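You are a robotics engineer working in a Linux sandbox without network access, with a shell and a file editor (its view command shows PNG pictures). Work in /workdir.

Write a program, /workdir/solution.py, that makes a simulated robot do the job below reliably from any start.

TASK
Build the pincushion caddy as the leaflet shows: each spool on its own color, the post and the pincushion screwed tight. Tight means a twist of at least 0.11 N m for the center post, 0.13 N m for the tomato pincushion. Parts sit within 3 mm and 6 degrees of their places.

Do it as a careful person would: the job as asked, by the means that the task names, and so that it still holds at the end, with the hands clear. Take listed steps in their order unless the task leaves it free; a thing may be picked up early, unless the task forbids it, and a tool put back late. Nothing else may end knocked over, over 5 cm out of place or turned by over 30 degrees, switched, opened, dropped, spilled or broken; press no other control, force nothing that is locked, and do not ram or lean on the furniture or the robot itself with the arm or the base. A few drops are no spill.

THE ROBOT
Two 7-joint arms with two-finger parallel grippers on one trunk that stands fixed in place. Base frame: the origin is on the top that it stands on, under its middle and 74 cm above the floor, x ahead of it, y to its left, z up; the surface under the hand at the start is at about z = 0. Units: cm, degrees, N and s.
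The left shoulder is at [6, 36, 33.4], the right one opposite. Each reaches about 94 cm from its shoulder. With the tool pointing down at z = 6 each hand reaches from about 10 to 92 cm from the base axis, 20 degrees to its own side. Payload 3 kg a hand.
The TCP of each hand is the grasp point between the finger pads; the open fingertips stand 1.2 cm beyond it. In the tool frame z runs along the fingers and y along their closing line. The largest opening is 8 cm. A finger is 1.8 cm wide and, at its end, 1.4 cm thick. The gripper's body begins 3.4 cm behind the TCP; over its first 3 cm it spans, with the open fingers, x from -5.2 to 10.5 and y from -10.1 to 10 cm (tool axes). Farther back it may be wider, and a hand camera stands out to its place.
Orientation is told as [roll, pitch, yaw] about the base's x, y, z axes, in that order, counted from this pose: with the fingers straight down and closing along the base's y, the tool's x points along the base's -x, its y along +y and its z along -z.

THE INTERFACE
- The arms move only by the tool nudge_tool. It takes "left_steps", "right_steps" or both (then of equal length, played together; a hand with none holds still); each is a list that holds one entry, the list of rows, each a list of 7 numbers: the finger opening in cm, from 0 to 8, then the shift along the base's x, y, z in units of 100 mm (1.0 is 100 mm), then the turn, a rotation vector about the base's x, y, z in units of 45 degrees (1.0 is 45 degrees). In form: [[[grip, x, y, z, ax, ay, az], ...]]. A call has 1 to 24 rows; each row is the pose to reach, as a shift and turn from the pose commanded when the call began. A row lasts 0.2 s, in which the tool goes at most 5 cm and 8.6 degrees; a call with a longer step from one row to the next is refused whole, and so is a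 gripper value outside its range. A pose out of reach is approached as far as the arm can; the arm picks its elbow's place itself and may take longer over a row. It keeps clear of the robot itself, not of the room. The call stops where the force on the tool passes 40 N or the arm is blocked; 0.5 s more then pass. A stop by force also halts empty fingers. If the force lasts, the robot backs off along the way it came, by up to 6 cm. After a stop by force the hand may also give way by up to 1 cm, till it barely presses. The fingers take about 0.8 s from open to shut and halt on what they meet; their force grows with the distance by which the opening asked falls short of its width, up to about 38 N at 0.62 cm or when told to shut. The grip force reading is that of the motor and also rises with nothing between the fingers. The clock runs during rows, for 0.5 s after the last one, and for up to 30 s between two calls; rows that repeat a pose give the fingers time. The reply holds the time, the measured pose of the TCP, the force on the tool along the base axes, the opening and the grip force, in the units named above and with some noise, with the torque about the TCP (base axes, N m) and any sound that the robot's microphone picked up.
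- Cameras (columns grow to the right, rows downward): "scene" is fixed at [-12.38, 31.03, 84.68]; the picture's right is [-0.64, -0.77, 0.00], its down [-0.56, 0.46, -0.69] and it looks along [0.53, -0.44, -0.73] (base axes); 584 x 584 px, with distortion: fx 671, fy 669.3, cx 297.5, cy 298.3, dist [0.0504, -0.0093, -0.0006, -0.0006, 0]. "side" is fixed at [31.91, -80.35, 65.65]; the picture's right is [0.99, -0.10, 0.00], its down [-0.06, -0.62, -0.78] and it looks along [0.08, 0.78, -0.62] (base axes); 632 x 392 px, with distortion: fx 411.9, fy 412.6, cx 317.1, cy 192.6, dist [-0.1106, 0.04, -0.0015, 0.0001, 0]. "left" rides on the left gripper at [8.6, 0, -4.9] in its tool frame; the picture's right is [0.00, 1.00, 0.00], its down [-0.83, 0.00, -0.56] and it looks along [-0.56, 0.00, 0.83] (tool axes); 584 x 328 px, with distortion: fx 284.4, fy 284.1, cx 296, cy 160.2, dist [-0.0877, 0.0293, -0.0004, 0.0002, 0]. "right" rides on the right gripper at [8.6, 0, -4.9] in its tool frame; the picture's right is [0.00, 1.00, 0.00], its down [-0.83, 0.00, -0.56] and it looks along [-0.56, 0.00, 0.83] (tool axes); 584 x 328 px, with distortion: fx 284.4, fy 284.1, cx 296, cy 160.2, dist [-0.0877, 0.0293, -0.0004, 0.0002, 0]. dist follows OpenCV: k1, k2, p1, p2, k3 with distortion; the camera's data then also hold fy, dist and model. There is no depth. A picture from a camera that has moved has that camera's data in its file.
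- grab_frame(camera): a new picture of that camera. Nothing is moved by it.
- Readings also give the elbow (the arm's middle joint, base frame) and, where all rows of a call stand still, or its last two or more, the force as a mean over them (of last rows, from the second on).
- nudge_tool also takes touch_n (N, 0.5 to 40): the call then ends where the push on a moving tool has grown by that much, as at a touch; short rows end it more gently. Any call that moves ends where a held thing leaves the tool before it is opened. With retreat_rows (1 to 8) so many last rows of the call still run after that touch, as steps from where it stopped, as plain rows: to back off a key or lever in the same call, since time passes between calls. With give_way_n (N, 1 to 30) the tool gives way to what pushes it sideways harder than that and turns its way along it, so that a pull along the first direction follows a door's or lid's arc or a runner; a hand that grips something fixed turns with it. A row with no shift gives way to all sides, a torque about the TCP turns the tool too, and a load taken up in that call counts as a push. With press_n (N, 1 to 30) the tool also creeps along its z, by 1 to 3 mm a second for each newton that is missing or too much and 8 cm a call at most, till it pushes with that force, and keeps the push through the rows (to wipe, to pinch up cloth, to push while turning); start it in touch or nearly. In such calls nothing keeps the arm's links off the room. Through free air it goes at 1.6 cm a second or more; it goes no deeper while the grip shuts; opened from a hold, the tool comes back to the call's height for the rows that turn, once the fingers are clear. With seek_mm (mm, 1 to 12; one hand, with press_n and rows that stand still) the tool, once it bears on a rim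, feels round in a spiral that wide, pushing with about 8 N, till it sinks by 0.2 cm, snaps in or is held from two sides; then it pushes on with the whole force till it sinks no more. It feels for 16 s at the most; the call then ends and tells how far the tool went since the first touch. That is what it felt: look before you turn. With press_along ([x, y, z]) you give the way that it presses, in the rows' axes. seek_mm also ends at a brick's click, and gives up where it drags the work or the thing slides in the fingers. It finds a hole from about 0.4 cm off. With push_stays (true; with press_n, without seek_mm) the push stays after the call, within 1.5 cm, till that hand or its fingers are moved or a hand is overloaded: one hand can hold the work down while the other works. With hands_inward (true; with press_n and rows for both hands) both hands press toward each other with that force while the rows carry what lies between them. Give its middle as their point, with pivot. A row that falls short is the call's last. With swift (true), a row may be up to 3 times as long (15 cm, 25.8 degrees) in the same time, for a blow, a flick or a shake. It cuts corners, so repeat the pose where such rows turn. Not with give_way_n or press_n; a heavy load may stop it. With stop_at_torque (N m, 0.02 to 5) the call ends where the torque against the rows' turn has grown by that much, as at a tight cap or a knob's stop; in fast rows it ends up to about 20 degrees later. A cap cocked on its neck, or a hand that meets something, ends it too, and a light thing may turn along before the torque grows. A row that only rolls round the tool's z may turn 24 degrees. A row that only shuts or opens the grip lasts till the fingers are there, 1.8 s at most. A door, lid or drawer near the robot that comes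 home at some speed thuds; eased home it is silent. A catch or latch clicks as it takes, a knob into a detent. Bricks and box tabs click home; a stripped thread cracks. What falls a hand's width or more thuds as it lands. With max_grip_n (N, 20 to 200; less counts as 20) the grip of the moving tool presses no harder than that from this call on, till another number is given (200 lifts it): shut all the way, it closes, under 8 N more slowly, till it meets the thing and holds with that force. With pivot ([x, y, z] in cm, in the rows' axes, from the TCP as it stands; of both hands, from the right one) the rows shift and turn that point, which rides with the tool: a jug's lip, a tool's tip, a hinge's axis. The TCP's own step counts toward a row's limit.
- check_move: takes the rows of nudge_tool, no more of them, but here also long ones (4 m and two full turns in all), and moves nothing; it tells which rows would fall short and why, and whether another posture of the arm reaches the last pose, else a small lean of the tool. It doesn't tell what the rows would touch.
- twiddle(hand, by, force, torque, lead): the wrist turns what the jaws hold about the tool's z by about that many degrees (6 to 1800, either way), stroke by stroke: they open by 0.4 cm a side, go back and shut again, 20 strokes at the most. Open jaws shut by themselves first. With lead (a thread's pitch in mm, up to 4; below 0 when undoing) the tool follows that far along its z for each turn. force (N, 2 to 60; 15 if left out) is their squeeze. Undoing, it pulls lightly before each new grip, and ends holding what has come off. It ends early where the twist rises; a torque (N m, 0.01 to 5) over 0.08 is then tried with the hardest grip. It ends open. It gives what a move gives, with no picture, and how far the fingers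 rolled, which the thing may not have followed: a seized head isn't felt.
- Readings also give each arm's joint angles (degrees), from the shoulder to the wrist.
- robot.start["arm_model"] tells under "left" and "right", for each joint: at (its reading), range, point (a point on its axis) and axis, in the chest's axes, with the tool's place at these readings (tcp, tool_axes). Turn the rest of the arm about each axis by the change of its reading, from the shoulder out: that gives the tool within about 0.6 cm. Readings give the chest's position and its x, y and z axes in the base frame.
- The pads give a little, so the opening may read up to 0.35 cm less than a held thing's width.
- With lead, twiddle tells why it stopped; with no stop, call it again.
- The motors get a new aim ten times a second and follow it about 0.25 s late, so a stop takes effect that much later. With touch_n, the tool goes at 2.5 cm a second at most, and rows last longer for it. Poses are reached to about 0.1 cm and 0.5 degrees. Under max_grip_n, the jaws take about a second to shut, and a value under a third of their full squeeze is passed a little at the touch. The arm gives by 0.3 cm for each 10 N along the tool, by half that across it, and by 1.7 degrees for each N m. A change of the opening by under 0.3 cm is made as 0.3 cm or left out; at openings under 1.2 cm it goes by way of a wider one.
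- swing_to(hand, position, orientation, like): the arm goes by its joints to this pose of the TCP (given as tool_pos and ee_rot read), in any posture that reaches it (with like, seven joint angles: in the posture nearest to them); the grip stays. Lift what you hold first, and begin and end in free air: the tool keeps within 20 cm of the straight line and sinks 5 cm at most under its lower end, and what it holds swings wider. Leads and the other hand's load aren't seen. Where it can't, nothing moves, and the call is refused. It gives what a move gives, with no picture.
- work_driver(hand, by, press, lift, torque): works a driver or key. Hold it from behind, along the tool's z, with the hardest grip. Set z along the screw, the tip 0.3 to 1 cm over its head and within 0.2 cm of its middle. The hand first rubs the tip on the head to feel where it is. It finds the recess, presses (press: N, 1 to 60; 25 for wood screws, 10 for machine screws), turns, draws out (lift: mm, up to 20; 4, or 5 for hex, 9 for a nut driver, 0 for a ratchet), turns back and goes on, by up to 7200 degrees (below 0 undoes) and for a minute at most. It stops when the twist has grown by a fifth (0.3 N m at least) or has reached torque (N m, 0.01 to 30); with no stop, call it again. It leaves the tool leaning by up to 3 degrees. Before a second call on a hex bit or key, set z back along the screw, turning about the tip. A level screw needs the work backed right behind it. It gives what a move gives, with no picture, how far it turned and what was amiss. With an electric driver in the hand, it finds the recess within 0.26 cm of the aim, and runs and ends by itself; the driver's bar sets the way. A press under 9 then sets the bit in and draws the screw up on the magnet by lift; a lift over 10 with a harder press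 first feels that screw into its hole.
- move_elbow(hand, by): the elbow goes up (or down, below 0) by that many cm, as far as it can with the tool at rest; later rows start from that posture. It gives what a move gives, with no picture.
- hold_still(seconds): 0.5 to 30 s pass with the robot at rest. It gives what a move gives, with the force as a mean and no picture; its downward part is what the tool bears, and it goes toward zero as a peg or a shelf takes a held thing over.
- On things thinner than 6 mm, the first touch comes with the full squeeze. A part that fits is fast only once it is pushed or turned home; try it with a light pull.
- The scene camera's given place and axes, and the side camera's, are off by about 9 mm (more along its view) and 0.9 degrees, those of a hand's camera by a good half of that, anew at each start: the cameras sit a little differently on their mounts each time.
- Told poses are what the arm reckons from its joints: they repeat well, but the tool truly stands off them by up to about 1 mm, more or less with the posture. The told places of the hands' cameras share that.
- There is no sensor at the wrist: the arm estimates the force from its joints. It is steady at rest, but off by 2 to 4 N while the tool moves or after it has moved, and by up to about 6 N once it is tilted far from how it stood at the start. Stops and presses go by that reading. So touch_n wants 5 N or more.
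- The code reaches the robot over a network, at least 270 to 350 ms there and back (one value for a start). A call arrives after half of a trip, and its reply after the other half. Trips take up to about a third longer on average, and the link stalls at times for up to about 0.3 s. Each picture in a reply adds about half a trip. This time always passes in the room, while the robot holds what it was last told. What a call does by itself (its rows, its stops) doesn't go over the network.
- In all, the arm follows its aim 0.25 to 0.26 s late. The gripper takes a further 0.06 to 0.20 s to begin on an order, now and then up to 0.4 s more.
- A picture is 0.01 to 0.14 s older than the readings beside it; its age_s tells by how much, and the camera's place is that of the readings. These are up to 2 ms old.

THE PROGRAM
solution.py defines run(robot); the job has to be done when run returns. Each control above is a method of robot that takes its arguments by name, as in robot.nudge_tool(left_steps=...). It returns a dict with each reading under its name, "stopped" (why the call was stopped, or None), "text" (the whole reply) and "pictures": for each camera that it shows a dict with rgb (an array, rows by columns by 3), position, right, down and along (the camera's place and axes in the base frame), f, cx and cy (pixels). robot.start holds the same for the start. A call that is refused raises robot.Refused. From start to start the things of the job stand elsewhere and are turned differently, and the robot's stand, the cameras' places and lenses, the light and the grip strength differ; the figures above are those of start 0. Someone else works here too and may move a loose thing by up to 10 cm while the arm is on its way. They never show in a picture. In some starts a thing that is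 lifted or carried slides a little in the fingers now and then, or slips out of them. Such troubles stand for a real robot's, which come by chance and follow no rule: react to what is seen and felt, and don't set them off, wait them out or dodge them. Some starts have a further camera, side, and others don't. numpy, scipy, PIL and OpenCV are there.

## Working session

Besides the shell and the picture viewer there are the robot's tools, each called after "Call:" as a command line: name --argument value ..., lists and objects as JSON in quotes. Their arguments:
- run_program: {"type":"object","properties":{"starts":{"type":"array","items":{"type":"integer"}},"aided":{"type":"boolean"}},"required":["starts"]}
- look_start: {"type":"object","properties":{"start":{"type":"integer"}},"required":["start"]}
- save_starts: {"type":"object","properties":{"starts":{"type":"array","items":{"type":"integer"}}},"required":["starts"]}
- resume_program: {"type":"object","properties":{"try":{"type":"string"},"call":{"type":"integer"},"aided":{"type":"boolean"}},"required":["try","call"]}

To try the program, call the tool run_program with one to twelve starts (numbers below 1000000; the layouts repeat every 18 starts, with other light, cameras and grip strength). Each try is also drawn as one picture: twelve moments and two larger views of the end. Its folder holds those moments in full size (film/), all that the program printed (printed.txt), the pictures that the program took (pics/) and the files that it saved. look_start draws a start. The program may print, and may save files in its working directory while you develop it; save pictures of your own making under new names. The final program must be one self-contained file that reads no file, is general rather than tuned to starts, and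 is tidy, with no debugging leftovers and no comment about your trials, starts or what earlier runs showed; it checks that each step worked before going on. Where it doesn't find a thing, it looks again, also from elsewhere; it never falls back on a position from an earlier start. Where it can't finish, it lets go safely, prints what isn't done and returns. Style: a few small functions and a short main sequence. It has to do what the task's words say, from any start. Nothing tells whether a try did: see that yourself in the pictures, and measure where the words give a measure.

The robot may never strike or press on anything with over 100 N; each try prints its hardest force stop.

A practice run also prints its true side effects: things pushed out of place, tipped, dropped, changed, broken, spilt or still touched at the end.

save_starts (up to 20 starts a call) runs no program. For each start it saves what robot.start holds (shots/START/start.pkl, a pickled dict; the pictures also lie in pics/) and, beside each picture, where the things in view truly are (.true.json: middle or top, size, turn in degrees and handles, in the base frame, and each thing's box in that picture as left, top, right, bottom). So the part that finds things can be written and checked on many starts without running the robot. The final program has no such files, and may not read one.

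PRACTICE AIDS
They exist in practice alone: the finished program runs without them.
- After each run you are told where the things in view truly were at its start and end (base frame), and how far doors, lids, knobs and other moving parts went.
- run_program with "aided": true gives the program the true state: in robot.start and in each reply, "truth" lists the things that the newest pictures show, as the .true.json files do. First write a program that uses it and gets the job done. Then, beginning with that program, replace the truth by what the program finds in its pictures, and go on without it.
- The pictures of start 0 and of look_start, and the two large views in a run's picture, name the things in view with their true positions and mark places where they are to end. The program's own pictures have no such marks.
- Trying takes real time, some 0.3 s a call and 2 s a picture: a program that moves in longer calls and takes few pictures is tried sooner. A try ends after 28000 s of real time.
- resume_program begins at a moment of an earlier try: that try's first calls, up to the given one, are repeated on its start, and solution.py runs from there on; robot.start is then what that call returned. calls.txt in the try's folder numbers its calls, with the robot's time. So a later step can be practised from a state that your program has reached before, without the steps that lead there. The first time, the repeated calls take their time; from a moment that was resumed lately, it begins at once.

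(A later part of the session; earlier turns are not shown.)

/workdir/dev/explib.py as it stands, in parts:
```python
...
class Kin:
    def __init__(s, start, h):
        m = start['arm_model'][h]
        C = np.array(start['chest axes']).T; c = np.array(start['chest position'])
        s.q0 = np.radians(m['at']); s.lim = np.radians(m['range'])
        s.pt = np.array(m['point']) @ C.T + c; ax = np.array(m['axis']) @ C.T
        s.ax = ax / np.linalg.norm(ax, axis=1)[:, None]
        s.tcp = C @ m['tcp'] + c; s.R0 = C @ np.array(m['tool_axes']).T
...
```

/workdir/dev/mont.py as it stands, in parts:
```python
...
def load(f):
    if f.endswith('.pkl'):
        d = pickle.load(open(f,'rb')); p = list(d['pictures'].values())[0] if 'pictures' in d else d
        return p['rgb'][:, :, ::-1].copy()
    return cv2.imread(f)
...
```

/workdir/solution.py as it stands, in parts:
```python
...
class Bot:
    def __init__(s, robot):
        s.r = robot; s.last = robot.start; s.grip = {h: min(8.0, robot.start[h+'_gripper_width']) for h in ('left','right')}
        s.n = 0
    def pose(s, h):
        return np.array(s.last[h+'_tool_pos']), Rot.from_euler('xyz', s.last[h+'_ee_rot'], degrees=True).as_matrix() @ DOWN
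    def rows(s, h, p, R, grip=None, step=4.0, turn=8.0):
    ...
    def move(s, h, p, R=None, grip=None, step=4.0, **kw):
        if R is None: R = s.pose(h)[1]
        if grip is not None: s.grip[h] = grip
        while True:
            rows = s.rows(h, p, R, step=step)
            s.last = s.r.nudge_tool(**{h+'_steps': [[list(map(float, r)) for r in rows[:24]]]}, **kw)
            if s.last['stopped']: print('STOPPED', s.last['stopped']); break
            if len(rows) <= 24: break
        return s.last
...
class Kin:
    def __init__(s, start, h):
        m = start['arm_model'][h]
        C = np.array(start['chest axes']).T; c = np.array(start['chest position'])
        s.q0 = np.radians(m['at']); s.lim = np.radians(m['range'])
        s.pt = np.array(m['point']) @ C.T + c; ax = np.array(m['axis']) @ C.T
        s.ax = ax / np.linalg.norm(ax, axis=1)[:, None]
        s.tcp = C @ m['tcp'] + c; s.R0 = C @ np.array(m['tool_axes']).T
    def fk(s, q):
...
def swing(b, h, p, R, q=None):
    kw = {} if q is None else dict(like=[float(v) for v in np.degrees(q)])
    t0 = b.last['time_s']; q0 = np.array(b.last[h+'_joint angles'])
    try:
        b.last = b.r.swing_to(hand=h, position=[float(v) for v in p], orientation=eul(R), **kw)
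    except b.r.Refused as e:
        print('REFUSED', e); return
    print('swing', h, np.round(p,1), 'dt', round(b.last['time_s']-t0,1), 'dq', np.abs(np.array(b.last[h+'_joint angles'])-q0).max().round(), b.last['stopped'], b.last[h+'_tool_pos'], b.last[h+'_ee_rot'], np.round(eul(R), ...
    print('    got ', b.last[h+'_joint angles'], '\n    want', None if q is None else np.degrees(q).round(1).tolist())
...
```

View /workdir/view/b.png

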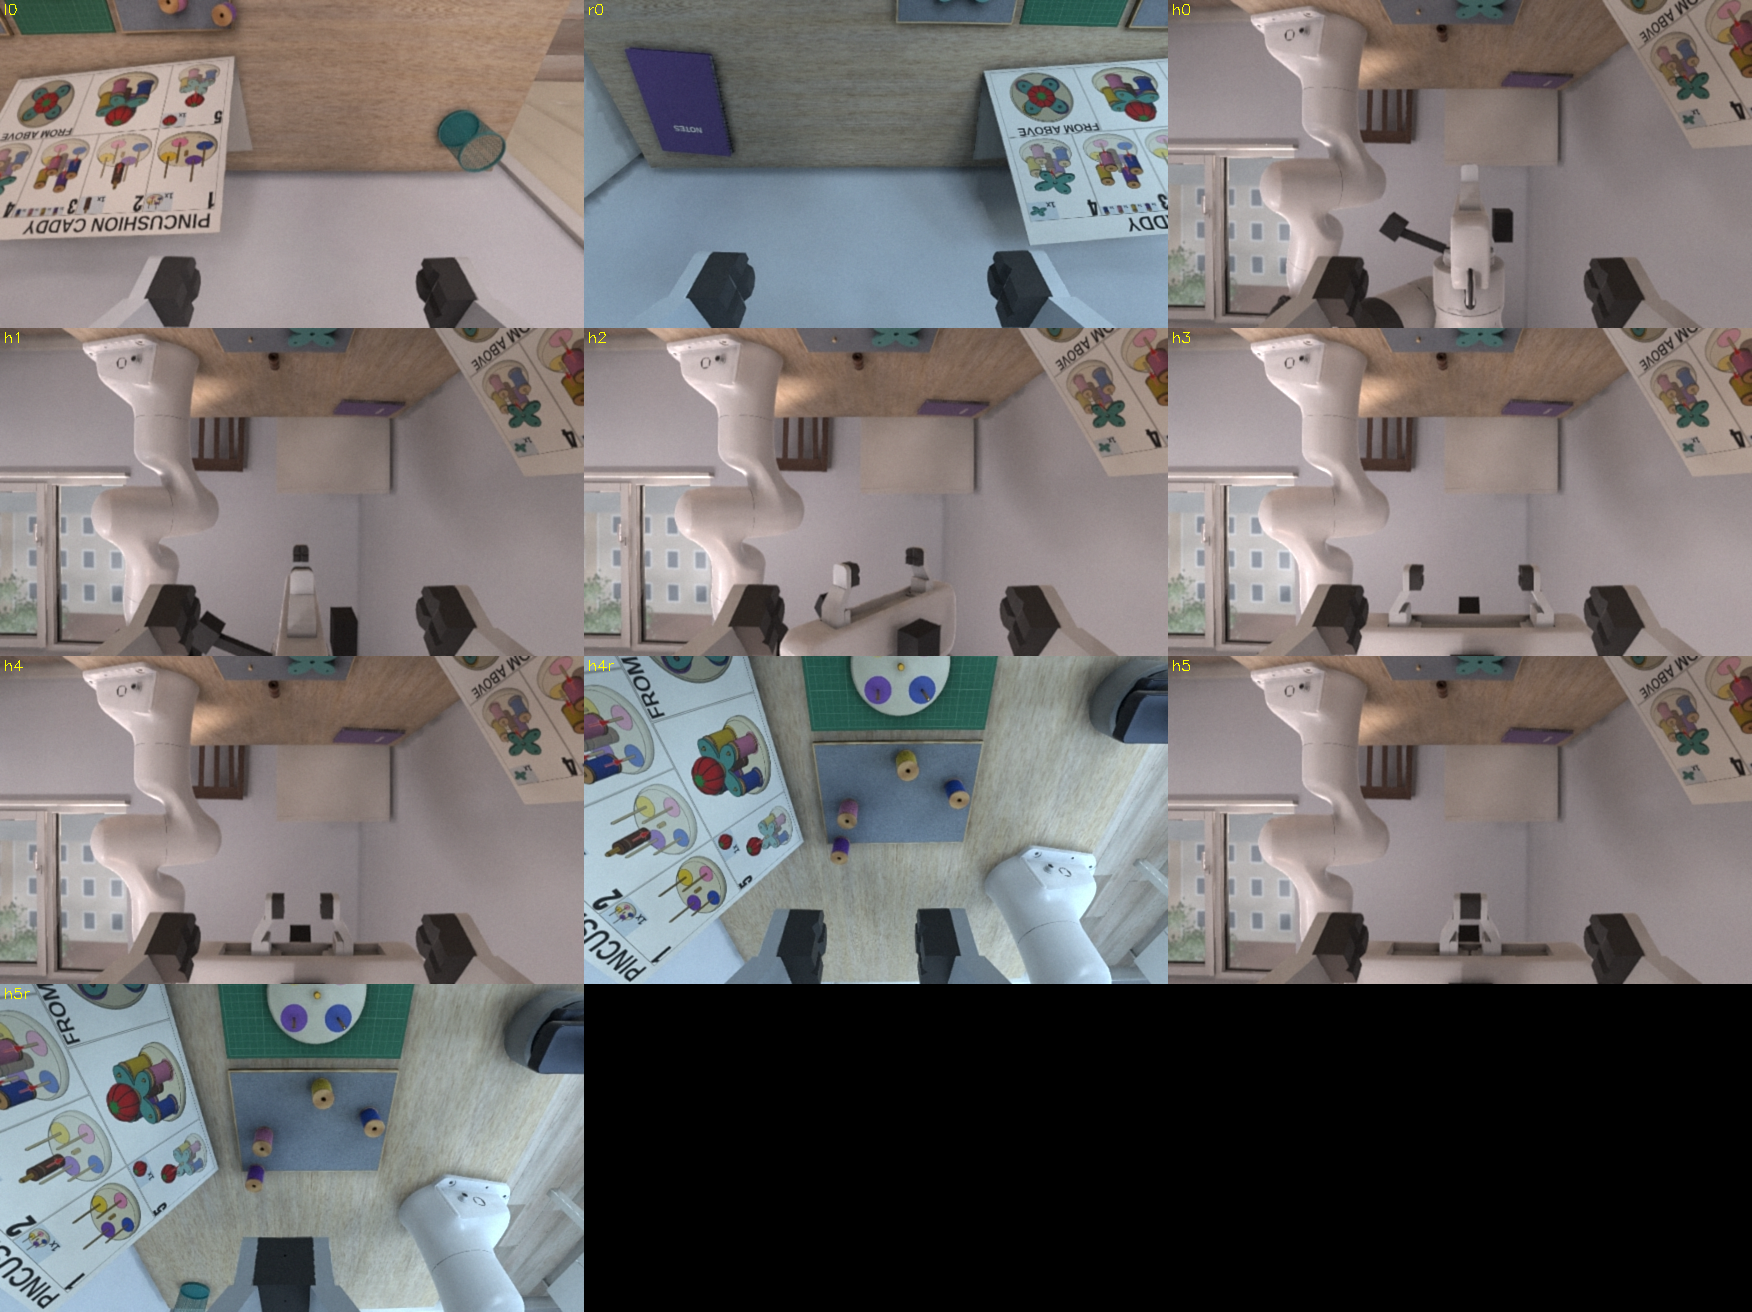

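```bash
cd /workdir; cat > dev/camlib.py <<'EOF'
import numpy as np, cv2, pickle
def loadpic(f):
    d = pickle.load(open(f,'rb')); return list(d['pictures'].values())[0]
def proj(p, X):
    R = np.array([p['right'], p['down'], p['along']]); c = (np.asarray(X,float) - p['position']) @ R.T
    x = c[...,0]/c[...,2]; y = c[...,1]/c[...,2]; r2 = x*x+y*y; k1,k2,p1,p2,k3 = p['dist']
    s = 1+k1*r2+k2*r2*r2+k3*r2**3
    return np.stack([p['f']*(x*s+2*p1*x*y+p2*(r2+2*x*x))+p['cx'], p['fy']*(y*s+p1*(r2+2*y*y)+2*p2*x*y)+p['cy']], -1)
def rect(p, o, ex, ey, w, h, s):
    """picture resampled on the plane o + ex*i + ey*j, i in w, j in h (cm), s px per cm, with a 1 cm grid"""
    i, j = np.meshgrid(np.arange(w[0]*s, w[1]*s)/s, np.arange(h[0]*s, h[1]*s)/s)
    uv = proj(p, np.asarray(o,float)+i[...,None]*np.asarray(ex,float)+j[...,None]*np.asarray(ey,float)).astype('f4')
    im = cv2.remap(p['rgb'][:,:,::-1].copy(), uv[...,0], uv[...,1], cv2.INTER_CUBIC)
    return im
def grid(im, w, h, s, every=1):
    o = im.copy()
    for a in range(int(np.ceil(w[0])), int(w[1])+1):
        if a % every == 0: x = int((a-w[0])*s); cv2.line(o,(x,0),(x,im.shape[0]),(0,255,255),1); cv2.putText(im,str(a),(x+1,10),0,0.35,(0,0,255),1)
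    for a in range(int(np.ceil(h[0])), int(h[1])+1):
        if a % every == 0: y = int((a-h[0])*s); cv2.line(o,(0,y),(im.shape[1],y),(0,255,255),1); cv2.putText(im,str(a),(1,y+10),0,0.35,(0,0,255),1)
    return cv2.addWeighted(im,0.75,o,0.25,0)
EOF
python3 - <<'EOF'
import sys; sys.path.insert(0,'/workdir/dev')
from camlib import *
R='/workdir/runs/003_start0/'
w,h,s=(-9,13),(-14,3),36
a=grid(rect(loadpic(R+'h0.pkl'),[35.02,-11.96,30.01],[-1,0,0],[0,0,-1],w,h,s),w,h,s)
w2=(-12,12)
b=grid(rect(loadpic(R+'h3.pkl'),[35.0,0,36],[-1,0,0],[0,0,-1],w2,h,s),w2,h,s)
top=np.hstack([a,b])
ims=[]
for st in (0,3,6,10,12,16):
    p=pickle.load(open(f'/workdir/shots/{st}/start.pkl','rb'))['pictures']['scene']
    im=p['rgb'][:,:,::-1].copy()
    th=np.linspace(0,6.283,40)
    for z,r in ((0,5),(5,5),(20,2),(40,2),(60,2)):
        cv2.polylines(im,[proj(p,np.c_[r*np.cos(th),r*np.sin(th),th*0+z]).round().astype('i4')],True,(0,0,255),1)
    cv2.polylines(im,[proj(p,[[-8,-3,10],[8,-3,10],[8,3,10],[-8,3,10]]).round().astype('i4')],True,(0,255,0),1)
    for sy in (36,-36):
        cv2.polylines(im,[proj(p,np.c_[6+8*np.cos(th),sy+8*np.sin(th),th*0]).round().astype('i4')],True,(255,0,0),1)
        cv2.polylines(im,[proj(p,[[-9,sy-10,0],[6,sy-10,0],[6,sy+10,0],[-9,sy+10,0]]).round().astype('i4')],True,(255,0,0),1)
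    ims.append(cv2.resize(im,(552,552)))
cv2.imwrite('/workdir/view/a.png',np.vstack([top,np.hstack(ims[:3]),np.hstack(ims[3:])]))
EOF
```

```text
(no output)
```

View /workdir/view/a.png

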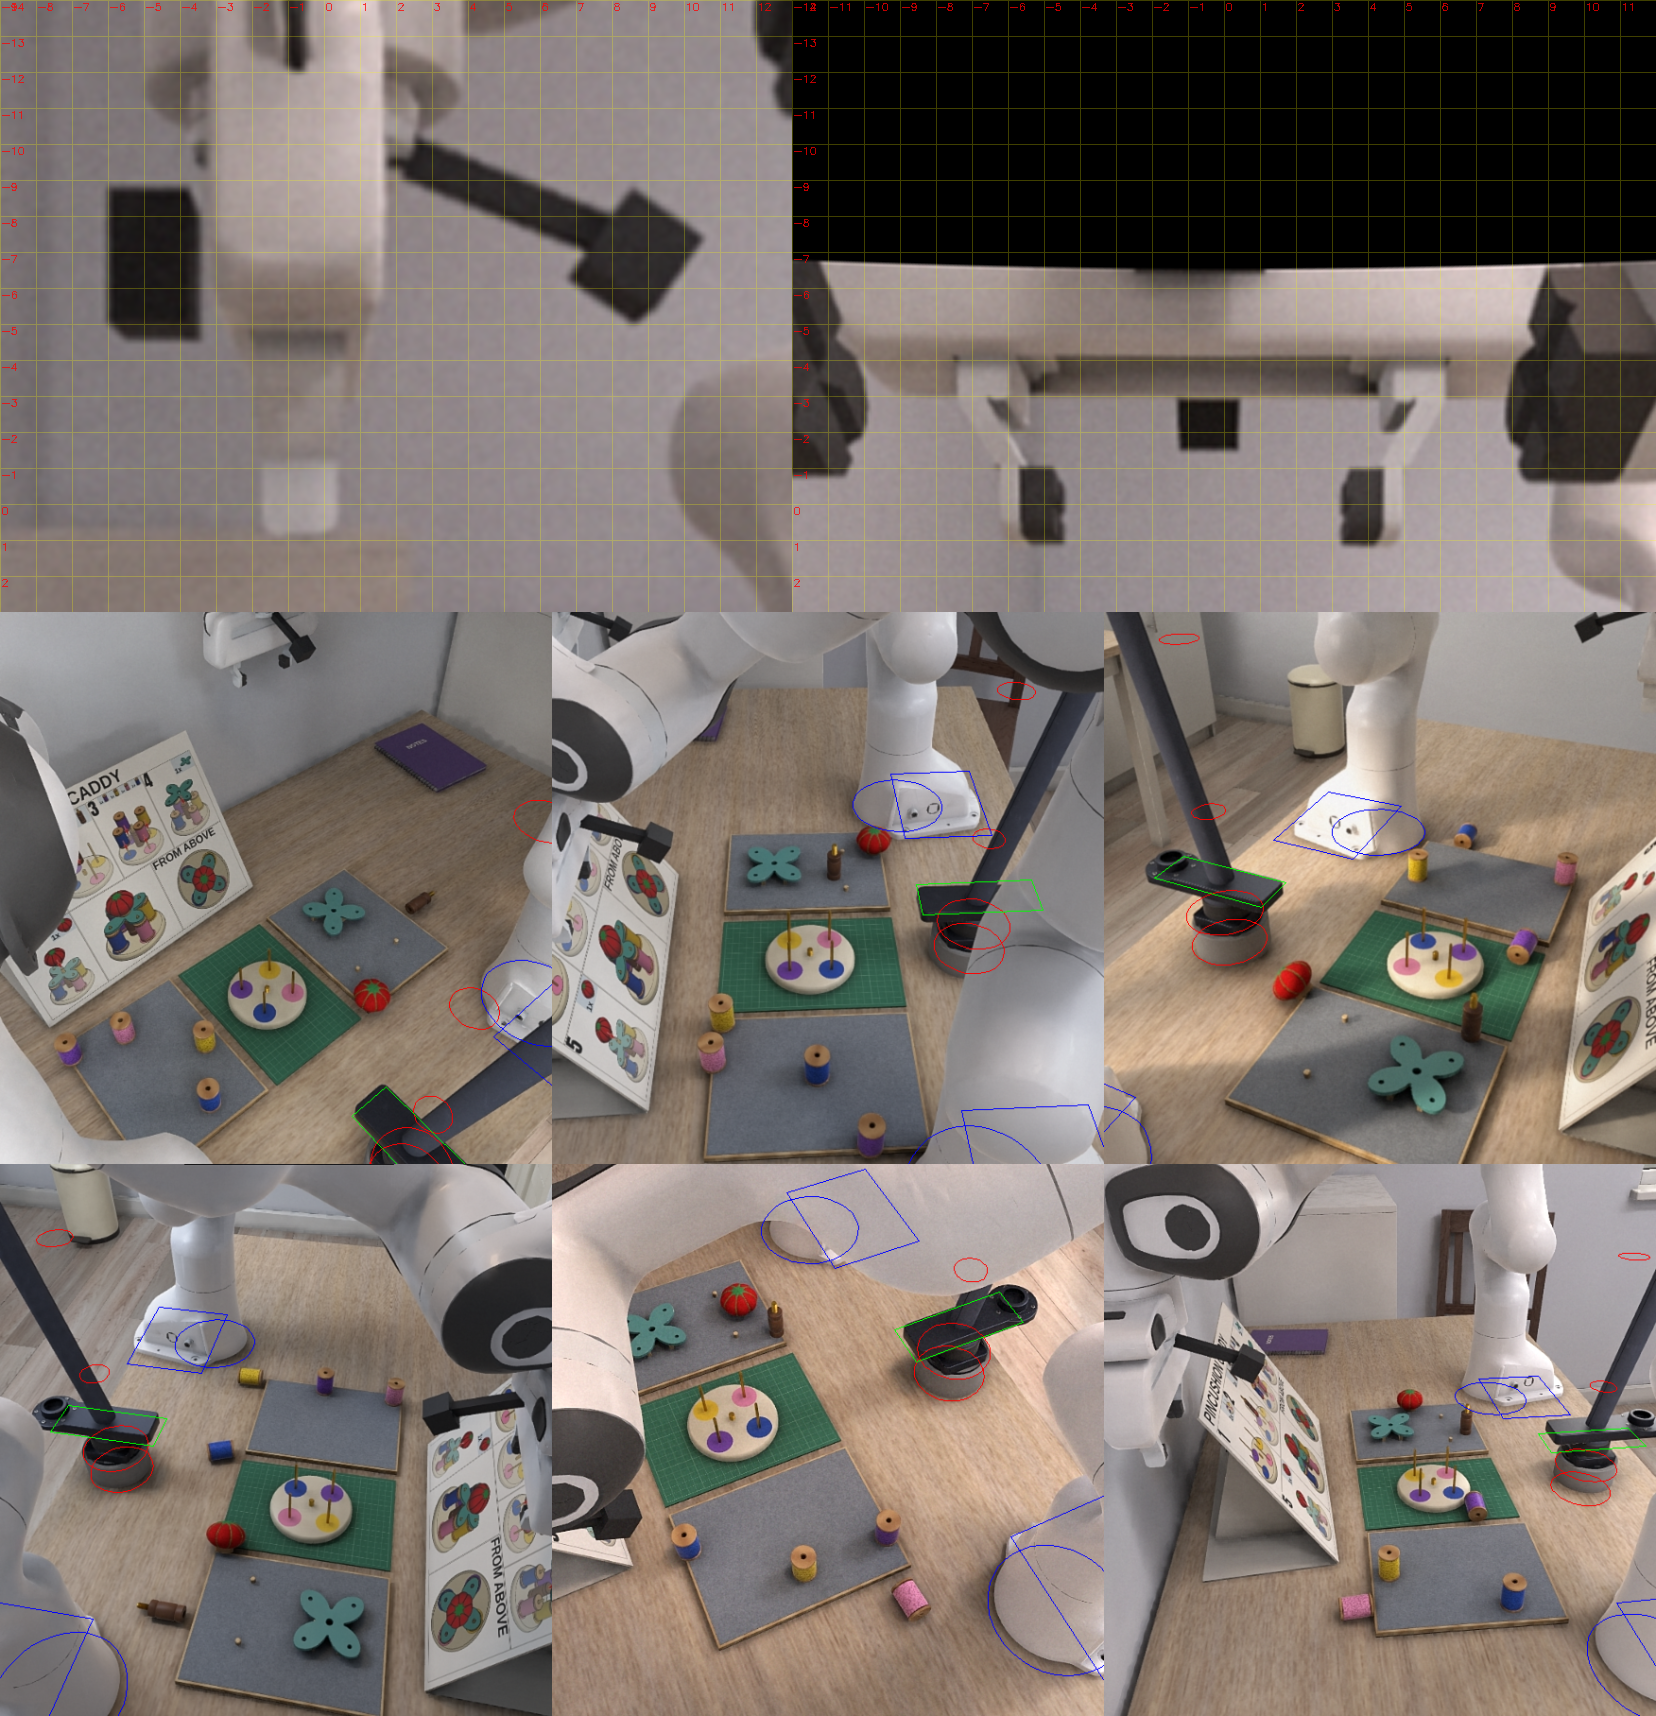

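```bash
cd /workdir; cat > dev/10_geometry.py <<'EOF'
import itertools

import cv2
import numpy as np
from numpy.linalg import inv, norm
from scipy.optimize import least_squares
from scipy.sparse.csgraph import dijkstra
from scipy.spatial.distance import cdist
from scipy.spatial.transform import Rotation

RANDOM = np.random.default_rng(0)


class Setback(Exception):
    """A step did not work out; it may be tried again after a fresh look."""


# ---------------------------------------------------------------- frames (4 x 4, cm and degrees)

def frame(place=(0, 0, 0), yaw=0.0, pitch=0.0, roll=0.0):
    T = np.eye(4)
    T[:3, :3] = Rotation.from_euler("xyz", [roll, pitch, yaw], degrees=True).as_matrix()
    T[:3, 3] = place
    return T


def along_z(length):
    return frame((0, 0, length))


def screw_step(v):
    """The frame of a shift v[:3] and a rotation vector v[3:] (radians)."""
    T = frame(v[:3])
    T[:3, :3] = Rotation.from_rotvec(v[3:6]).as_matrix()
    return T


def apply(T, points):
    return np.asarray(points, float) @ np.swapaxes(T[..., :3, :3], -1, -2) + T[..., None, :3, 3]


def tilt_of(T):
    return np.degrees(np.arccos(np.clip(T[2, 2], -1, 1)))


def levelled(T):
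    """The frame with the same origin and z whose y is horizontal."""
    return frame(T[:3, 3], np.degrees(np.arctan2(T[1, 2], T[0, 2])), tilt_of(T))


def distance(points, T, half):
    """Signed distance to a box (three half sizes) or a cylinder (radius, half height) about T."""
    local = (points - T[:3, 3]) @ T[:3, :3]
    if len(half) == 2:
        local = np.stack([np.hypot(local[..., 0], local[..., 1]), local[..., 2]], -1)
    over = np.abs(local) - half
    return norm(np.maximum(over, 0), axis=-1) + np.minimum(over.max(-1), 0)


DOWN = frame(pitch=180)
EOF
cat > dev/20_arm.py <<'EOF'


# ---------------------------------------------------------------- the arms

# Spheres (x, y, z, radius) that fill the hand, in the tool frame.
HAND = np.array(
    [(0, y, -6.2, 2.6) for y in np.linspace(-7.6, 7.6, 7)]
    + [(x, y, -4.7, 1.2) for x in (-0.8, 0.8) for y in (-9, 9)]
    + [(0, y, -9, 3.2) for y in (-6, -2, 2, 6)]
    + [(-4.4, y, z, 1.2) for y in (-1, 1) for z in (-5.4, -7.8)]
    + [(9.35, 0, -6.7, 2.2), (5, 0, -8.4, 1.3), (0, -6, -13.5, 3.5), (0, 6, -13.5, 3.5)]
    + [(0, 0, z, 5.0) for z in (-14, -19, -24)])
# One finger, with y counted from its pad.
FINGER = np.array([(x, 0.75, z, 0.6) for x in (-0.35, 0.35) for z in (0.55, -0.5)] + [(0, 1.7, -2.5, 1.0)])
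# The mast between the arms, its foot, and the feet of the arms.
STAND = [(frame((0, 0, 4)), (5.5, 4)), (frame((-1.5, 0, 9)), (10, 3.5, 1.5)),
         (frame((-6, 0, 50), pitch=-9), (3, 42))] + [
    solid for y in (-36, 36) for solid in ((frame((6, y, 4)), (8, 4)), (frame((6, y, 20)), (7, 20)),
                                           (frame((-2, y, 4)), (8, 10, 4)))]
READY = np.radians([0, -30, 0, 130, 0, 80, 0])
PARKED = np.radians([-60, -35, 0, 140, 0, 75, -45])
JOINT_MARGIN = np.radians([10, 10, 10, 4, 10, 10, 10])
WRIST_CURL = np.radians(140)


def hand_spheres(tool, opening, load=None):
    """Spheres of the hand at the tool frames, with a held thing (a sphere in the tool frame)."""
    finger = FINGER + (0, opening / 2, 0, 0)
    local = np.vstack([HAND, finger, finger * (1, -1, 1, 1)] + ([] if load is None else [load]))
    middles = apply(tool, local[:, :3])
    return np.concatenate([middles, np.broadcast_to(local[:, 3:], middles.shape[:-1] + (1,))], -1)


def clearance(spheres, solids):
    """The least gap between each set of spheres and the solids or the table."""
    middles = spheres[..., :3]
    gap = middles[..., 2]
    for T, half in solids:
        gap = np.minimum(gap, distance(middles, T, half))
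    return (gap - spheres[..., 3]).min(-1)


class Arm:
    """One arm: its readings, its kinematics and its moves."""

    def __init__(self, robot, side, readings):
        self.robot, self.side, self.readings = robot, side, readings
        self.other, self.load, self.grip = None, None, 8.0
        model = robot.start["arm_model"][side]
        chest = frame(robot.start["chest position"])
        chest[:3, :3] = np.transpose(robot.start["chest axes"])
        self.zero = np.radians(model["at"])
        self.low = np.radians(model["range"])[:, 0] + JOINT_MARGIN
        self.high = np.radians(model["range"])[:, 1] - JOINT_MARGIN
        self.high[5] = min(self.high[5], WRIST_CURL)
        self.points = apply(chest, model["point"])
        self.axes = model["axis"] @ chest[:3, :3].T
        self.axes /= norm(self.axes, axis=1, keepdims=True)
        self.twists = np.zeros((7, 4, 4))
        self.twists[:, :3, :3] = np.cross(np.eye(3), self.axes[:, None])
        self.twists[:, :3, 3] = np.cross(self.points, self.axes)
        self.zero_tool = frame(model["tcp"])
        self.zero_tool[:3, :3] = np.transpose(model["tool_axes"])
        self.zero_tool = chest @ self.zero_tool

    def read(self, name):
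        return np.array(self.readings[f"{self.side}_{name}"])

    @property
    def tool(self):
        return frame(self.read("tool_pos"), *self.read("ee_rot")[::-1]) @ DOWN

    @property
    def joints(self):
        return np.radians(self.read("joint angles"))

    def chain(self, q):
        """Tool frames, joint points and joint axes for rows of joint angles."""
        angle = (q - self.zero)[:, :, None, None]
        T = np.eye(4) + np.sin(angle) * self.twists + (1 - np.cos(angle)) * (self.twists @ self.twists)
        for j in range(1, 7):
            T[:, j] = T[:, j - 1] @ T[:, j]
        points = apply(T, self.points[:, None])[:, :, 0]
        return T[:, 6] @ self.zero_tool, points, (T[..., :3, :3] @ self.axes[..., None])[..., 0]

    def solve(self, tools, q, rounds):
        """Joint angles near q for the tool frames, and which of them get there."""
        for _ in range(rounds):
            at, points, axes = self.chain(q)
            turn = Rotation.from_matrix(tools[:, :3, :3] @ at[:, :3, :3].swapaxes(1, 2)).as_rotvec()
            miss = np.hstack([(tools[:, :3, 3] - at[:, :3, 3]) / 30, turn])
            J = np.concatenate([np.cross(axes, at[:, None, :3, 3] - points) / 30, axes], 2)
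            J[(q <= self.low) | (q >= self.high)] *= 0.3
            step = (J @ np.linalg.solve(J.swapaxes(1, 2) @ J + 1e-3 * np.eye(6), miss[..., None]))[..., 0]
            q = np.clip(q + step / np.maximum(1, 2 * np.abs(step).max(1, keepdims=True)), self.low, self.high)
        return q, norm(miss, axis=1) < 3e-3

    def links(self, q):
        """Tool frames and the spheres that fill the arm; the first four are at the shoulder."""
        tool, P, A = self.chain(q)
        shoulder, bend, elbow, wrist = P[:, 1], P[:, 2], P[:, 3], P[:, 4]
        forearm = A[:, 4] * np.sign(((wrist - elbow) * A[:, 4]).sum(1, keepdims=True))
        bar = A[:, 5] * (-1 if self.side == "left" else 1)
        spheres = [(shoulder + k * A[:, 1], 7.5) for k in (-6, 6)]
        spheres += [(shoulder + k * (bend - shoulder), 7.5) for k in (0.25, 0.5, 0.75)]
        spheres += [(elbow + k * A[:, 3], 7.5) for k in (-5.5, 5.5)]
        spheres += [(wrist - k * forearm, 7) for k in (22, 30)]
        spheres += [(wrist - k * forearm + 7.5 * bar, 5) for k in (7, 14)]
        spheres += [(wrist + k * bar, 6) for k in (-0.5, 7)]
        return tool, np.stack([np.column_stack([c, np.full(len(q), r)]) for c, r in spheres], 1)

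    def room(self, q, solids, opening, load):
        """The gap between the arm, in each posture, and the solids, the stand and the other arm."""
        tool, links = self.links(q)
        own = np.concatenate([links[:, 4:], hand_spheres(tool, opening, load)], 1)
        tool, links = self.other.links(self.other.joints[None])
        other = np.vstack([links[0], hand_spheres(tool[0], self.other.grip)])
        between = cdist(own[..., :3].reshape(-1, 3), other[:, :3]) - other[:, 3]
        between = (between.min(1).reshape(len(q), -1) - own[..., 3]).min(1)
        return np.minimum(clearance(own, solids + STAND), between - 2)

    def postures(self, paths, solids, opening, seeds=8):
        """For each path of tool frames, the best posture at its beginning and that posture's cost."""
        paths = np.repeat(paths, seeds, 0)
        to = paths[:, -1, :3, 3] - 20 * paths[:, -1, :3, 2] - self.points[0]
        q = READY + RANDOM.normal(size=(len(paths), 7)) * np.radians([0, 10, 35, 10, 35, 20, 70])
        q[:, 0] = np.arctan2(to[:, 1], to[:, 0]) * self.axes[0, 2] - q[:, 2]
        q[::seeds] = self.joints
        cost = np.zeros(len(paths))
        for k in range(paths.shape[1]):
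            live = np.flatnonzero(np.isfinite(cost))
            if not len(live):
                break
            q[live], reached = self.solve(paths[live, -1 - k], q[live], 8 if k else 25)
            spare = np.minimum(q[live] - self.low, self.high - q[live])
            gap = self.room(q[live], solids, opening, None)
            strain = np.exp(-spare / 0.15).sum(1) + np.exp(-np.maximum(gap, 0))
            strain += 0.1 * (q[live][:, [0, 2, 4]] ** 2).sum(1)
            cost[live] = np.where(reached & (gap > 0), np.maximum(cost[live], strain), np.inf)
        cost += 0.1 * norm(q - self.joints, axis=1)
        best = cost.reshape(-1, seeds).argmin(1) + np.arange(0, len(cost), seeds)
        return q[best], cost[best]

    def route(self, goal, solids):
        """Postures that lead to the goal by straight joint moves through free air."""
        ends = np.array([self.joints, goal])
        need = np.minimum(self.room(ends, solids, self.grip, self.load) - 0.3, 3.0)
        mixed = RANDOM.dirichlet([0.6, 0.6, 0.5], 150) @ np.vstack([ends, READY])
        mixed = np.clip(mixed + RANDOM.normal(size=mixed.shape) * 0.25, self.low, self.high)
        nodes = np.vstack([ends, mixed[self.room(mixed, solids, self.grip, self.load) > 4]])
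        length = cdist(nodes, nodes) + 0.3
        for _ in range(300):
            before = dijkstra(length, indices=1, return_predecessors=True)[1]
            if before[0] < 0:
                break
            way = [0]
            while way[-1] != 1:
                way.append(before[way[-1]])
            for a, b in zip(way, way[1:]):
                q = np.linspace(nodes[a], nodes[b], int(length[a, b] * 25))
                least = np.minimum(need + 5 * cdist(q, ends), 3.0).min(1)
                if (self.room(q, solids, self.grip, self.load) < least).any():
                    length[a, b] = length[b, a] = np.inf
                    break
            else:
                return nodes[way]
        raise Setback(f"no free way for the {self.side} arm")

    def call(self, control, **arguments):
        try:
            reply = getattr(self.robot, control)(**arguments)
        except self.robot.Refused as refusal:
            raise Setback(f"{control} was refused: {refusal}")
        self.readings.update(reply)
        return reply

    def swing(self, goal, solids):
        """Goes to a posture in short joint moves."""
        way = self.route(goal, solids)
        for a, b in zip(way, way[1:]):
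            for q in np.linspace(a, b, int(np.abs(b - a).max() / 1.0) + 2)[1:]:
                tool = self.chain(q[None])[0][0]
                angles = Rotation.from_matrix((tool @ DOWN)[:3, :3]).as_euler("xyz", degrees=True)
                reply = self.call("swing_to", hand=self.side, position=tool[:3, 3].tolist(),
                                  orientation=angles.tolist(), like=np.degrees(q).tolist())
                if reply["stopped"]:
                    raise Setback(f"the {self.side} arm was stopped: {reply['stopped']}")

    def nudge(self, rows, **options):
        """Plays rows of a shift (cm) and a rotation vector (degrees) with the present grip."""
        steps = [[self.grip, *(np.divide(row, [10] * 3 + [45] * 3).tolist())] for row in rows]
        return self.call("nudge_tool", **{f"{self.side}_steps": [steps]}, **options)

    def go(self, goal, step=2.0, **options):
        """Moves the tool in a straight line; gives the distance that is left."""
        here = self.tool
        turn = Rotation.from_matrix(goal[:3, :3] @ here[:3, :3].T).as_rotvec(degrees=True)
        move = np.r_[goal[:3, 3] - here[:3, 3], turn]
        count = min(24, int(max(norm(move[:3]) / step, norm(turn) / 6)) + 1)
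        self.nudge(np.linspace(0 * move, move, count + 1)[1:], **options)
        return norm(goal[:3, 3] - self.tool[:3, 3])

    def fingers(self, opening, **options):
        self.grip = float(opening)
        self.nudge(np.zeros((2, 6)), **options)
        return float(self.read("gripper_width"))
EOF
cat > dev/explore1.py <<'EOF'

import pickle
CAM = frame((8.6, 0, -4.9)); CAM[:3, :3] = np.array([[0, 1, 0], [-0.827, 0, -0.5623], [-0.5623, 0, 0.827]]).T
def view(target, dist, yaw, lean, spin=0):
    cam = frame(target, yaw) @ frame(pitch=-lean) @ along_z(dist) @ frame(yaw=90+spin) @ frame(roll=180)
    return cam @ inv(CAM)
def truth_solids(truth):
    out = []
    for t in truth:
        if 'leaflet' in t['name']:
            out.append((frame(t['centre'], t['yaw'] + 90, 35) @ frame((10, 0, 0)), (10, 21, 16.3)))
            out.append((frame((t['centre'][0] + 22, 0, 50)), (10, 200, 100)))
    out.append((frame((28, 0, 3)), (20, 45, 4.5)))
    return out
def run(robot):
    rd = dict(robot.start); arms = [Arm(robot, s, rd) for s in ('left', 'right')]
    L, R = arms; L.other, R.other = R, L
    truth = robot.start['truth']; solids = truth_solids(truth); T = {t['name']: t for t in truth}
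    for a in arms: a.go(frame((0, 0, 42 - a.tool[2, 3])) @ a.tool, 3)
    for a in arms: a.swing(PARKED, solids)
    log = []
    def snap(a, tag, cam=None):
        r = robot.grab_frame(camera=cam or a.side)
        log.append(dict(tag=tag, pic=r['pictures'][cam or a.side], side=a.side, tool=a.tool, q={x.side: x.joints for x in arms}, truth=r['truth']))
    def look(a, tag, *args):
        tool = view(*args)
        q, c = a.postures(tool[None, None], solids, 8, 16)
        if not np.isfinite(c[0]): print('no', tag, args); return
        a.swing(q[0], solids); print(tag, args, np.degrees(a.joints).round(), np.abs(np.degrees(a.joints - q[0])).max().round(1), round(c[0], 2), rd['time_s']); snap(a, tag)
    snap(L, 'park', 'scene'); snap(L, 'park', 'side')
    base = [32, 1, 2]
    for a in arms:
        look(a, 'over', [30, 15 if a is L else -15, 0], 45, 0, 10)
        for d, yaw, lean in ((17, 0, 30), (17, 60, 30), (17, -60, 30), (17, 120, 30), (17, -120, 30), (20, 0, 5), (20, 90, 10), (20, -90, 10), (18, 90, 60), (18, -90, 60), (25, 30, 40)):
            look(a, 'base', base, d, yaw, lean)
            if (yaw, lean) in ((90, 60), (-90, 60)): snap(a, 'arm', 'scene'); snap(a, 'arm', 'side')
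        if a is L:
            for d, yaw, lean in ((15, 0, 20), (16, 90, 40), (16, -90, 40), (16,-45,50), (16, 45, 50)): look(a, 'spoolup', [42.5, 16.7, 3.2], d, yaw, lean)
            for d, yaw, lean in ((16, 0, 15), (17, 90, 35), (17, -90, 35)): look(a, 'spoolly', [26.8, 8, 1.7], d, yaw, lean)
        else:
            for d, yaw, lean in ((16, 0, 15), (17, 90, 30), (17, -90, 30), (17, 45, 45), (17, -45, 45)): look(a, 'plate', [36.8, -20, 2.7], d, yaw, lean)
            for d, yaw, lean in ((14, 90, 55), (14, -90, 55), (14, 0, 50), (14, 45, 30)): look(a, 'post', [34.3, -12.6, 4.2], d, yaw, lean)
        if a is L:
            for d, yaw, lean in ((15, -90, 55), (15, -135, 55), (15, -90, 20), (15, 180, 50)): look(a, 'tomato', [21, -22.6, 3.1], d, yaw, lean)
        a.swing(PARKED, solids)
    pickle.dump(log, open('log.pkl', 'wb'))
EOF
cat dev/10_geometry.py dev/20_arm.py dev/explore1.py > solution.py
```

```text
(no output)
```

Call:
run_program --starts '[13]' --aided true

```text
start 13: the program ran to its end; ended at 297 s after 185 calls; force stops 0; side effects: none; picture: runs/004_start13/film.png
truly, at the start (base frame, cm): silk spool middle [41.3, 24.1, 3.2], turned -111.0 degrees; silk spool middle [26.8, 8.0, 1.7], turned -180.0 degrees; silk spool middle [42.5, 16.7, 3.2], turned -50.0 degrees; silk spool middle [28.4, 28.7, 3.2], turned 44.0 degrees; petal plate middle [36.8, -20.0, 2.5], turned -91.0 degrees; center post middle [34.3, -12.6, 4.2], turned -179.0 degrees; tomato pincushion middle [21.0, -22.6, 3.1], turned -102.0 degrees; caddy leaflet middle [59.1, -6.0, 13.3], turned -97.0 degrees; caddy parts board middle [31.8, -20.3, 1.1], turned -91.0 degrees; caddy base middle [32.0, 1.0, 3.8], turned -90.0 degrees; caddy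 cutting mat middle [32.0, 1.0, 0.2], turned -90.0 degrees; caddy spool board middle [32.0, 20.5, 0.5], turned -90.0 degrees
truly, at the end (base frame, cm): silk spool middle [26.8, 8.0, 1.7], turned -180.0 degrees; silk spool middle [42.5, 16.7, 3.2], turned -50.0 degrees; petal plate middle [36.8, -20.0, 2.5], turned -91.0 degrees; center post middle [34.3, -12.6, 4.2], turned -179.0 degrees; tomato pincushion middle [21.0, -22.6, 3.1], turned -102.0 degrees
spoolup ([42.5, 16.7, 3.2], 16, 45, 50) [-55. -35. 104. 154.  46.  26.  53.] 0.4 1.01 117.2
spoolly ([26.8, 8, 1.7], 16, 0, 15) [ 14.   5.  32. 154.  19.  37.  30.] 0.7 0.77 121.9
spoolly ([26.8, 8, 1.7], 17, 90, 35) [-26. -26.  92. 159.  54.  32. 108.] 0.7 1.75 126.3
spoolly ([26.8, 8, 1.7], 17, -90, 35) [  7.  -7.  50. 167.  19.  18. -51.] 0.4 1.2 134.6
tomato ([21, -22.6, 3.1], 15, -90, 55) [ 55.  25.  18. 133.  -8.   3. -13.] 2.4 0.56 137.4
tomato ([21, -22.6, 3.1], 15, -135, 55) [ 24.  37.  45. 124. -14.  22. -60.] 0.4 0.45 141.9
no tomato ([21, -22.6, 3.1], 15, -90, 20)
tomato ([21, -22.6, 3.1], 15, 180, 50) [  36.   38.   37.  109.  -11.   45. -104.] 1.1 0.38 145.9
over ([30, -15, 0], 45, 0, 10) [  7. -36.  24. 143.  23.  94.  20.] 1.0 0.26 158.6
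base ([32, 1, 2], 17, 0, 30) [ 28.  10.  26. 145.  -2.  28.  55.] 0.4 0.35 162.7
base ([32, 1, 2], 17, 60, 30) [ 25.  11.  29. 144. -11.  31.   2.] 2.2 0.27 167.2
base ([32, 1, 2], 17, -60, 30) [ 82.  10. -25. 147.  19.  23. 100.] 2.5 0.92 173.0
base ([32, 1, 2], 17, 120, 30) [ 32.  10.  22. 145. -16.  28. -52.] 0.2 0.49 181.1
base ([32, 1, 2], 17, -120, 30) [  12.   11.   39.  148.  -20.   20. -171.] 0.5 0.48 187.5
base ([32, 1, 2], 20, 0, 5) [ 27.  17.  18. 127.  18.  58.  33.] 1.0 0.43 196.8
base ([32, 1, 2], 20, 90, 10) [ 35.  18.  26. 127. -22.  61. -14.] 1.2 0.2 199.5
base ([32, 1, 2], 20, -90, 10) [ 30.   2.  28. 154.  72.  12.  79.] 2.5 0.66 204.3
base ([32, 1, 2], 18, 90, 60) [  32.    6.   23.  154.   91.   12. -125.] 5.0 1.03 213.6
base ([32, 1, 2], 18, -90, 60) [  36.   28.   27.  119.  -26.   64. -190.] 1.3 0.9 221.9
base ([32, 1, 2], 25, 30, 40) [  9. -18.  57. 160.  26.  28.  12.] 0.5 0.83 233.4
plate ([36.8, -20, 2.7], 16, 0, 15) [  2.   5.  21. 150.   8.  44.  16.] 0.3 0.34 236.7
plate ([36.8, -20, 2.7], 17, 90, 30) [ 20.  -6.   7. 165.  -8.  24. -56.] 0.5 0.74 240.9
plate ([36.8, -20, 2.7], 17, -90, 30) [-42. -22.  81. 162.  56.  30.  77.] 1.7 1.14 247.6
plate ([36.8, -20, 2.7], 17, 45, 45) [-40. -51.  88. 168.  92.  49. -78.] 3.5 1.87 256.0
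plate ([36.8, -20, 2.7], 17, -45, 45) [-37. -32.  90. 164.  53.  27.  48.] 1.6 1.18 263.3
post ([34.3, -12.6, 4.2], 14, 90, 55) [  42.   -2.   -0.  163.   74.   16. -119.] 7.1 1.2 271.8
post ([34.3, -12.6, 4.2], 14, -90, 55) [-46. -43. 102. 148.  40.  50. 109.] 0.4 2.22 281.7
post ([34.3, -12.6, 4.2], 14, 0, 50) [  3.  -2.  31. 164. -63.   9.  96.] 4.0 1.27 286.7
post ([34.3, -12.6, 4.2], 14, 45, 30) [ 18.   2.  22. 157.  -2.  26.  -3.] 6.5 0.59 291.6
```

```bash
cd /workdir; cat > dev/t_spheres.py <<'EOF'
import sys,pickle; sys.path.insert(0,'/workdir/dev')
from camlib import proj
exec(open('/workdir/dev/10_geometry.py').read()+open('/workdir/dev/20_arm.py').read())
class R: start=pickle.load(open('/workdir/shots/13/start.pkl','rb'))
arms={s:Arm(R,s,R.start) for s in('left','right')}
log=pickle.load(open('/workdir/runs/004_start13/log.pkl','rb'))
ims=[]
for e in log:
    if e['tag'] in('park','arm'):
        p=e['pic']; im=p['rgb'][:,:,::-1].copy()
        for s,a in arms.items():
            t,l=a.links(e['q'][s][None])
            for sp in np.vstack([l[0],hand_spheres(t[0],8)]):
                d=(sp[:3]-p['position'])@p['along']
                if d>10:
                    u=proj(p,sp[:3])
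                    if np.abs(u).max()<3000: cv2.circle(im,tuple(u.round().astype(int).tolist()),int(sp[3]*p['f']/d),(0,0,255) if s=='left' else (0,200,0),1)
        ims.append(cv2.resize(im,None,fx=420/im.shape[0],fy=420/im.shape[0]))
print([i.shape for i in ims])
rows=[np.hstack(ims[k:k+2]) for k in range(0,len(ims),2)]
cv2.imwrite('/workdir/view/a.png',np.vstack([rows[0],rows[1],rows[2],rows[3]]))
sel=[e for e in log if e['tag'] in ('over','tomato','spoolly','post','spoolup')]
ims=[e['pic']['rgb'][:,:,::-1] for e in sel][:15]
cv2.imwrite('/workdir/view/b.png',np.vstack([np.hstack(ims[k:k+3]) for k in range(0,15,3)]))
EOF
python3 dev/t_spheres.py
```

```text
[(420, 420, 3), (420, 677, 3), (420, 420, 3), (420, 677, 3), (420, 420, 3), (420, 677, 3), (420, 420, 3), (420, 677, 3), (420, 420, 3), (420, 677, 3)]
```

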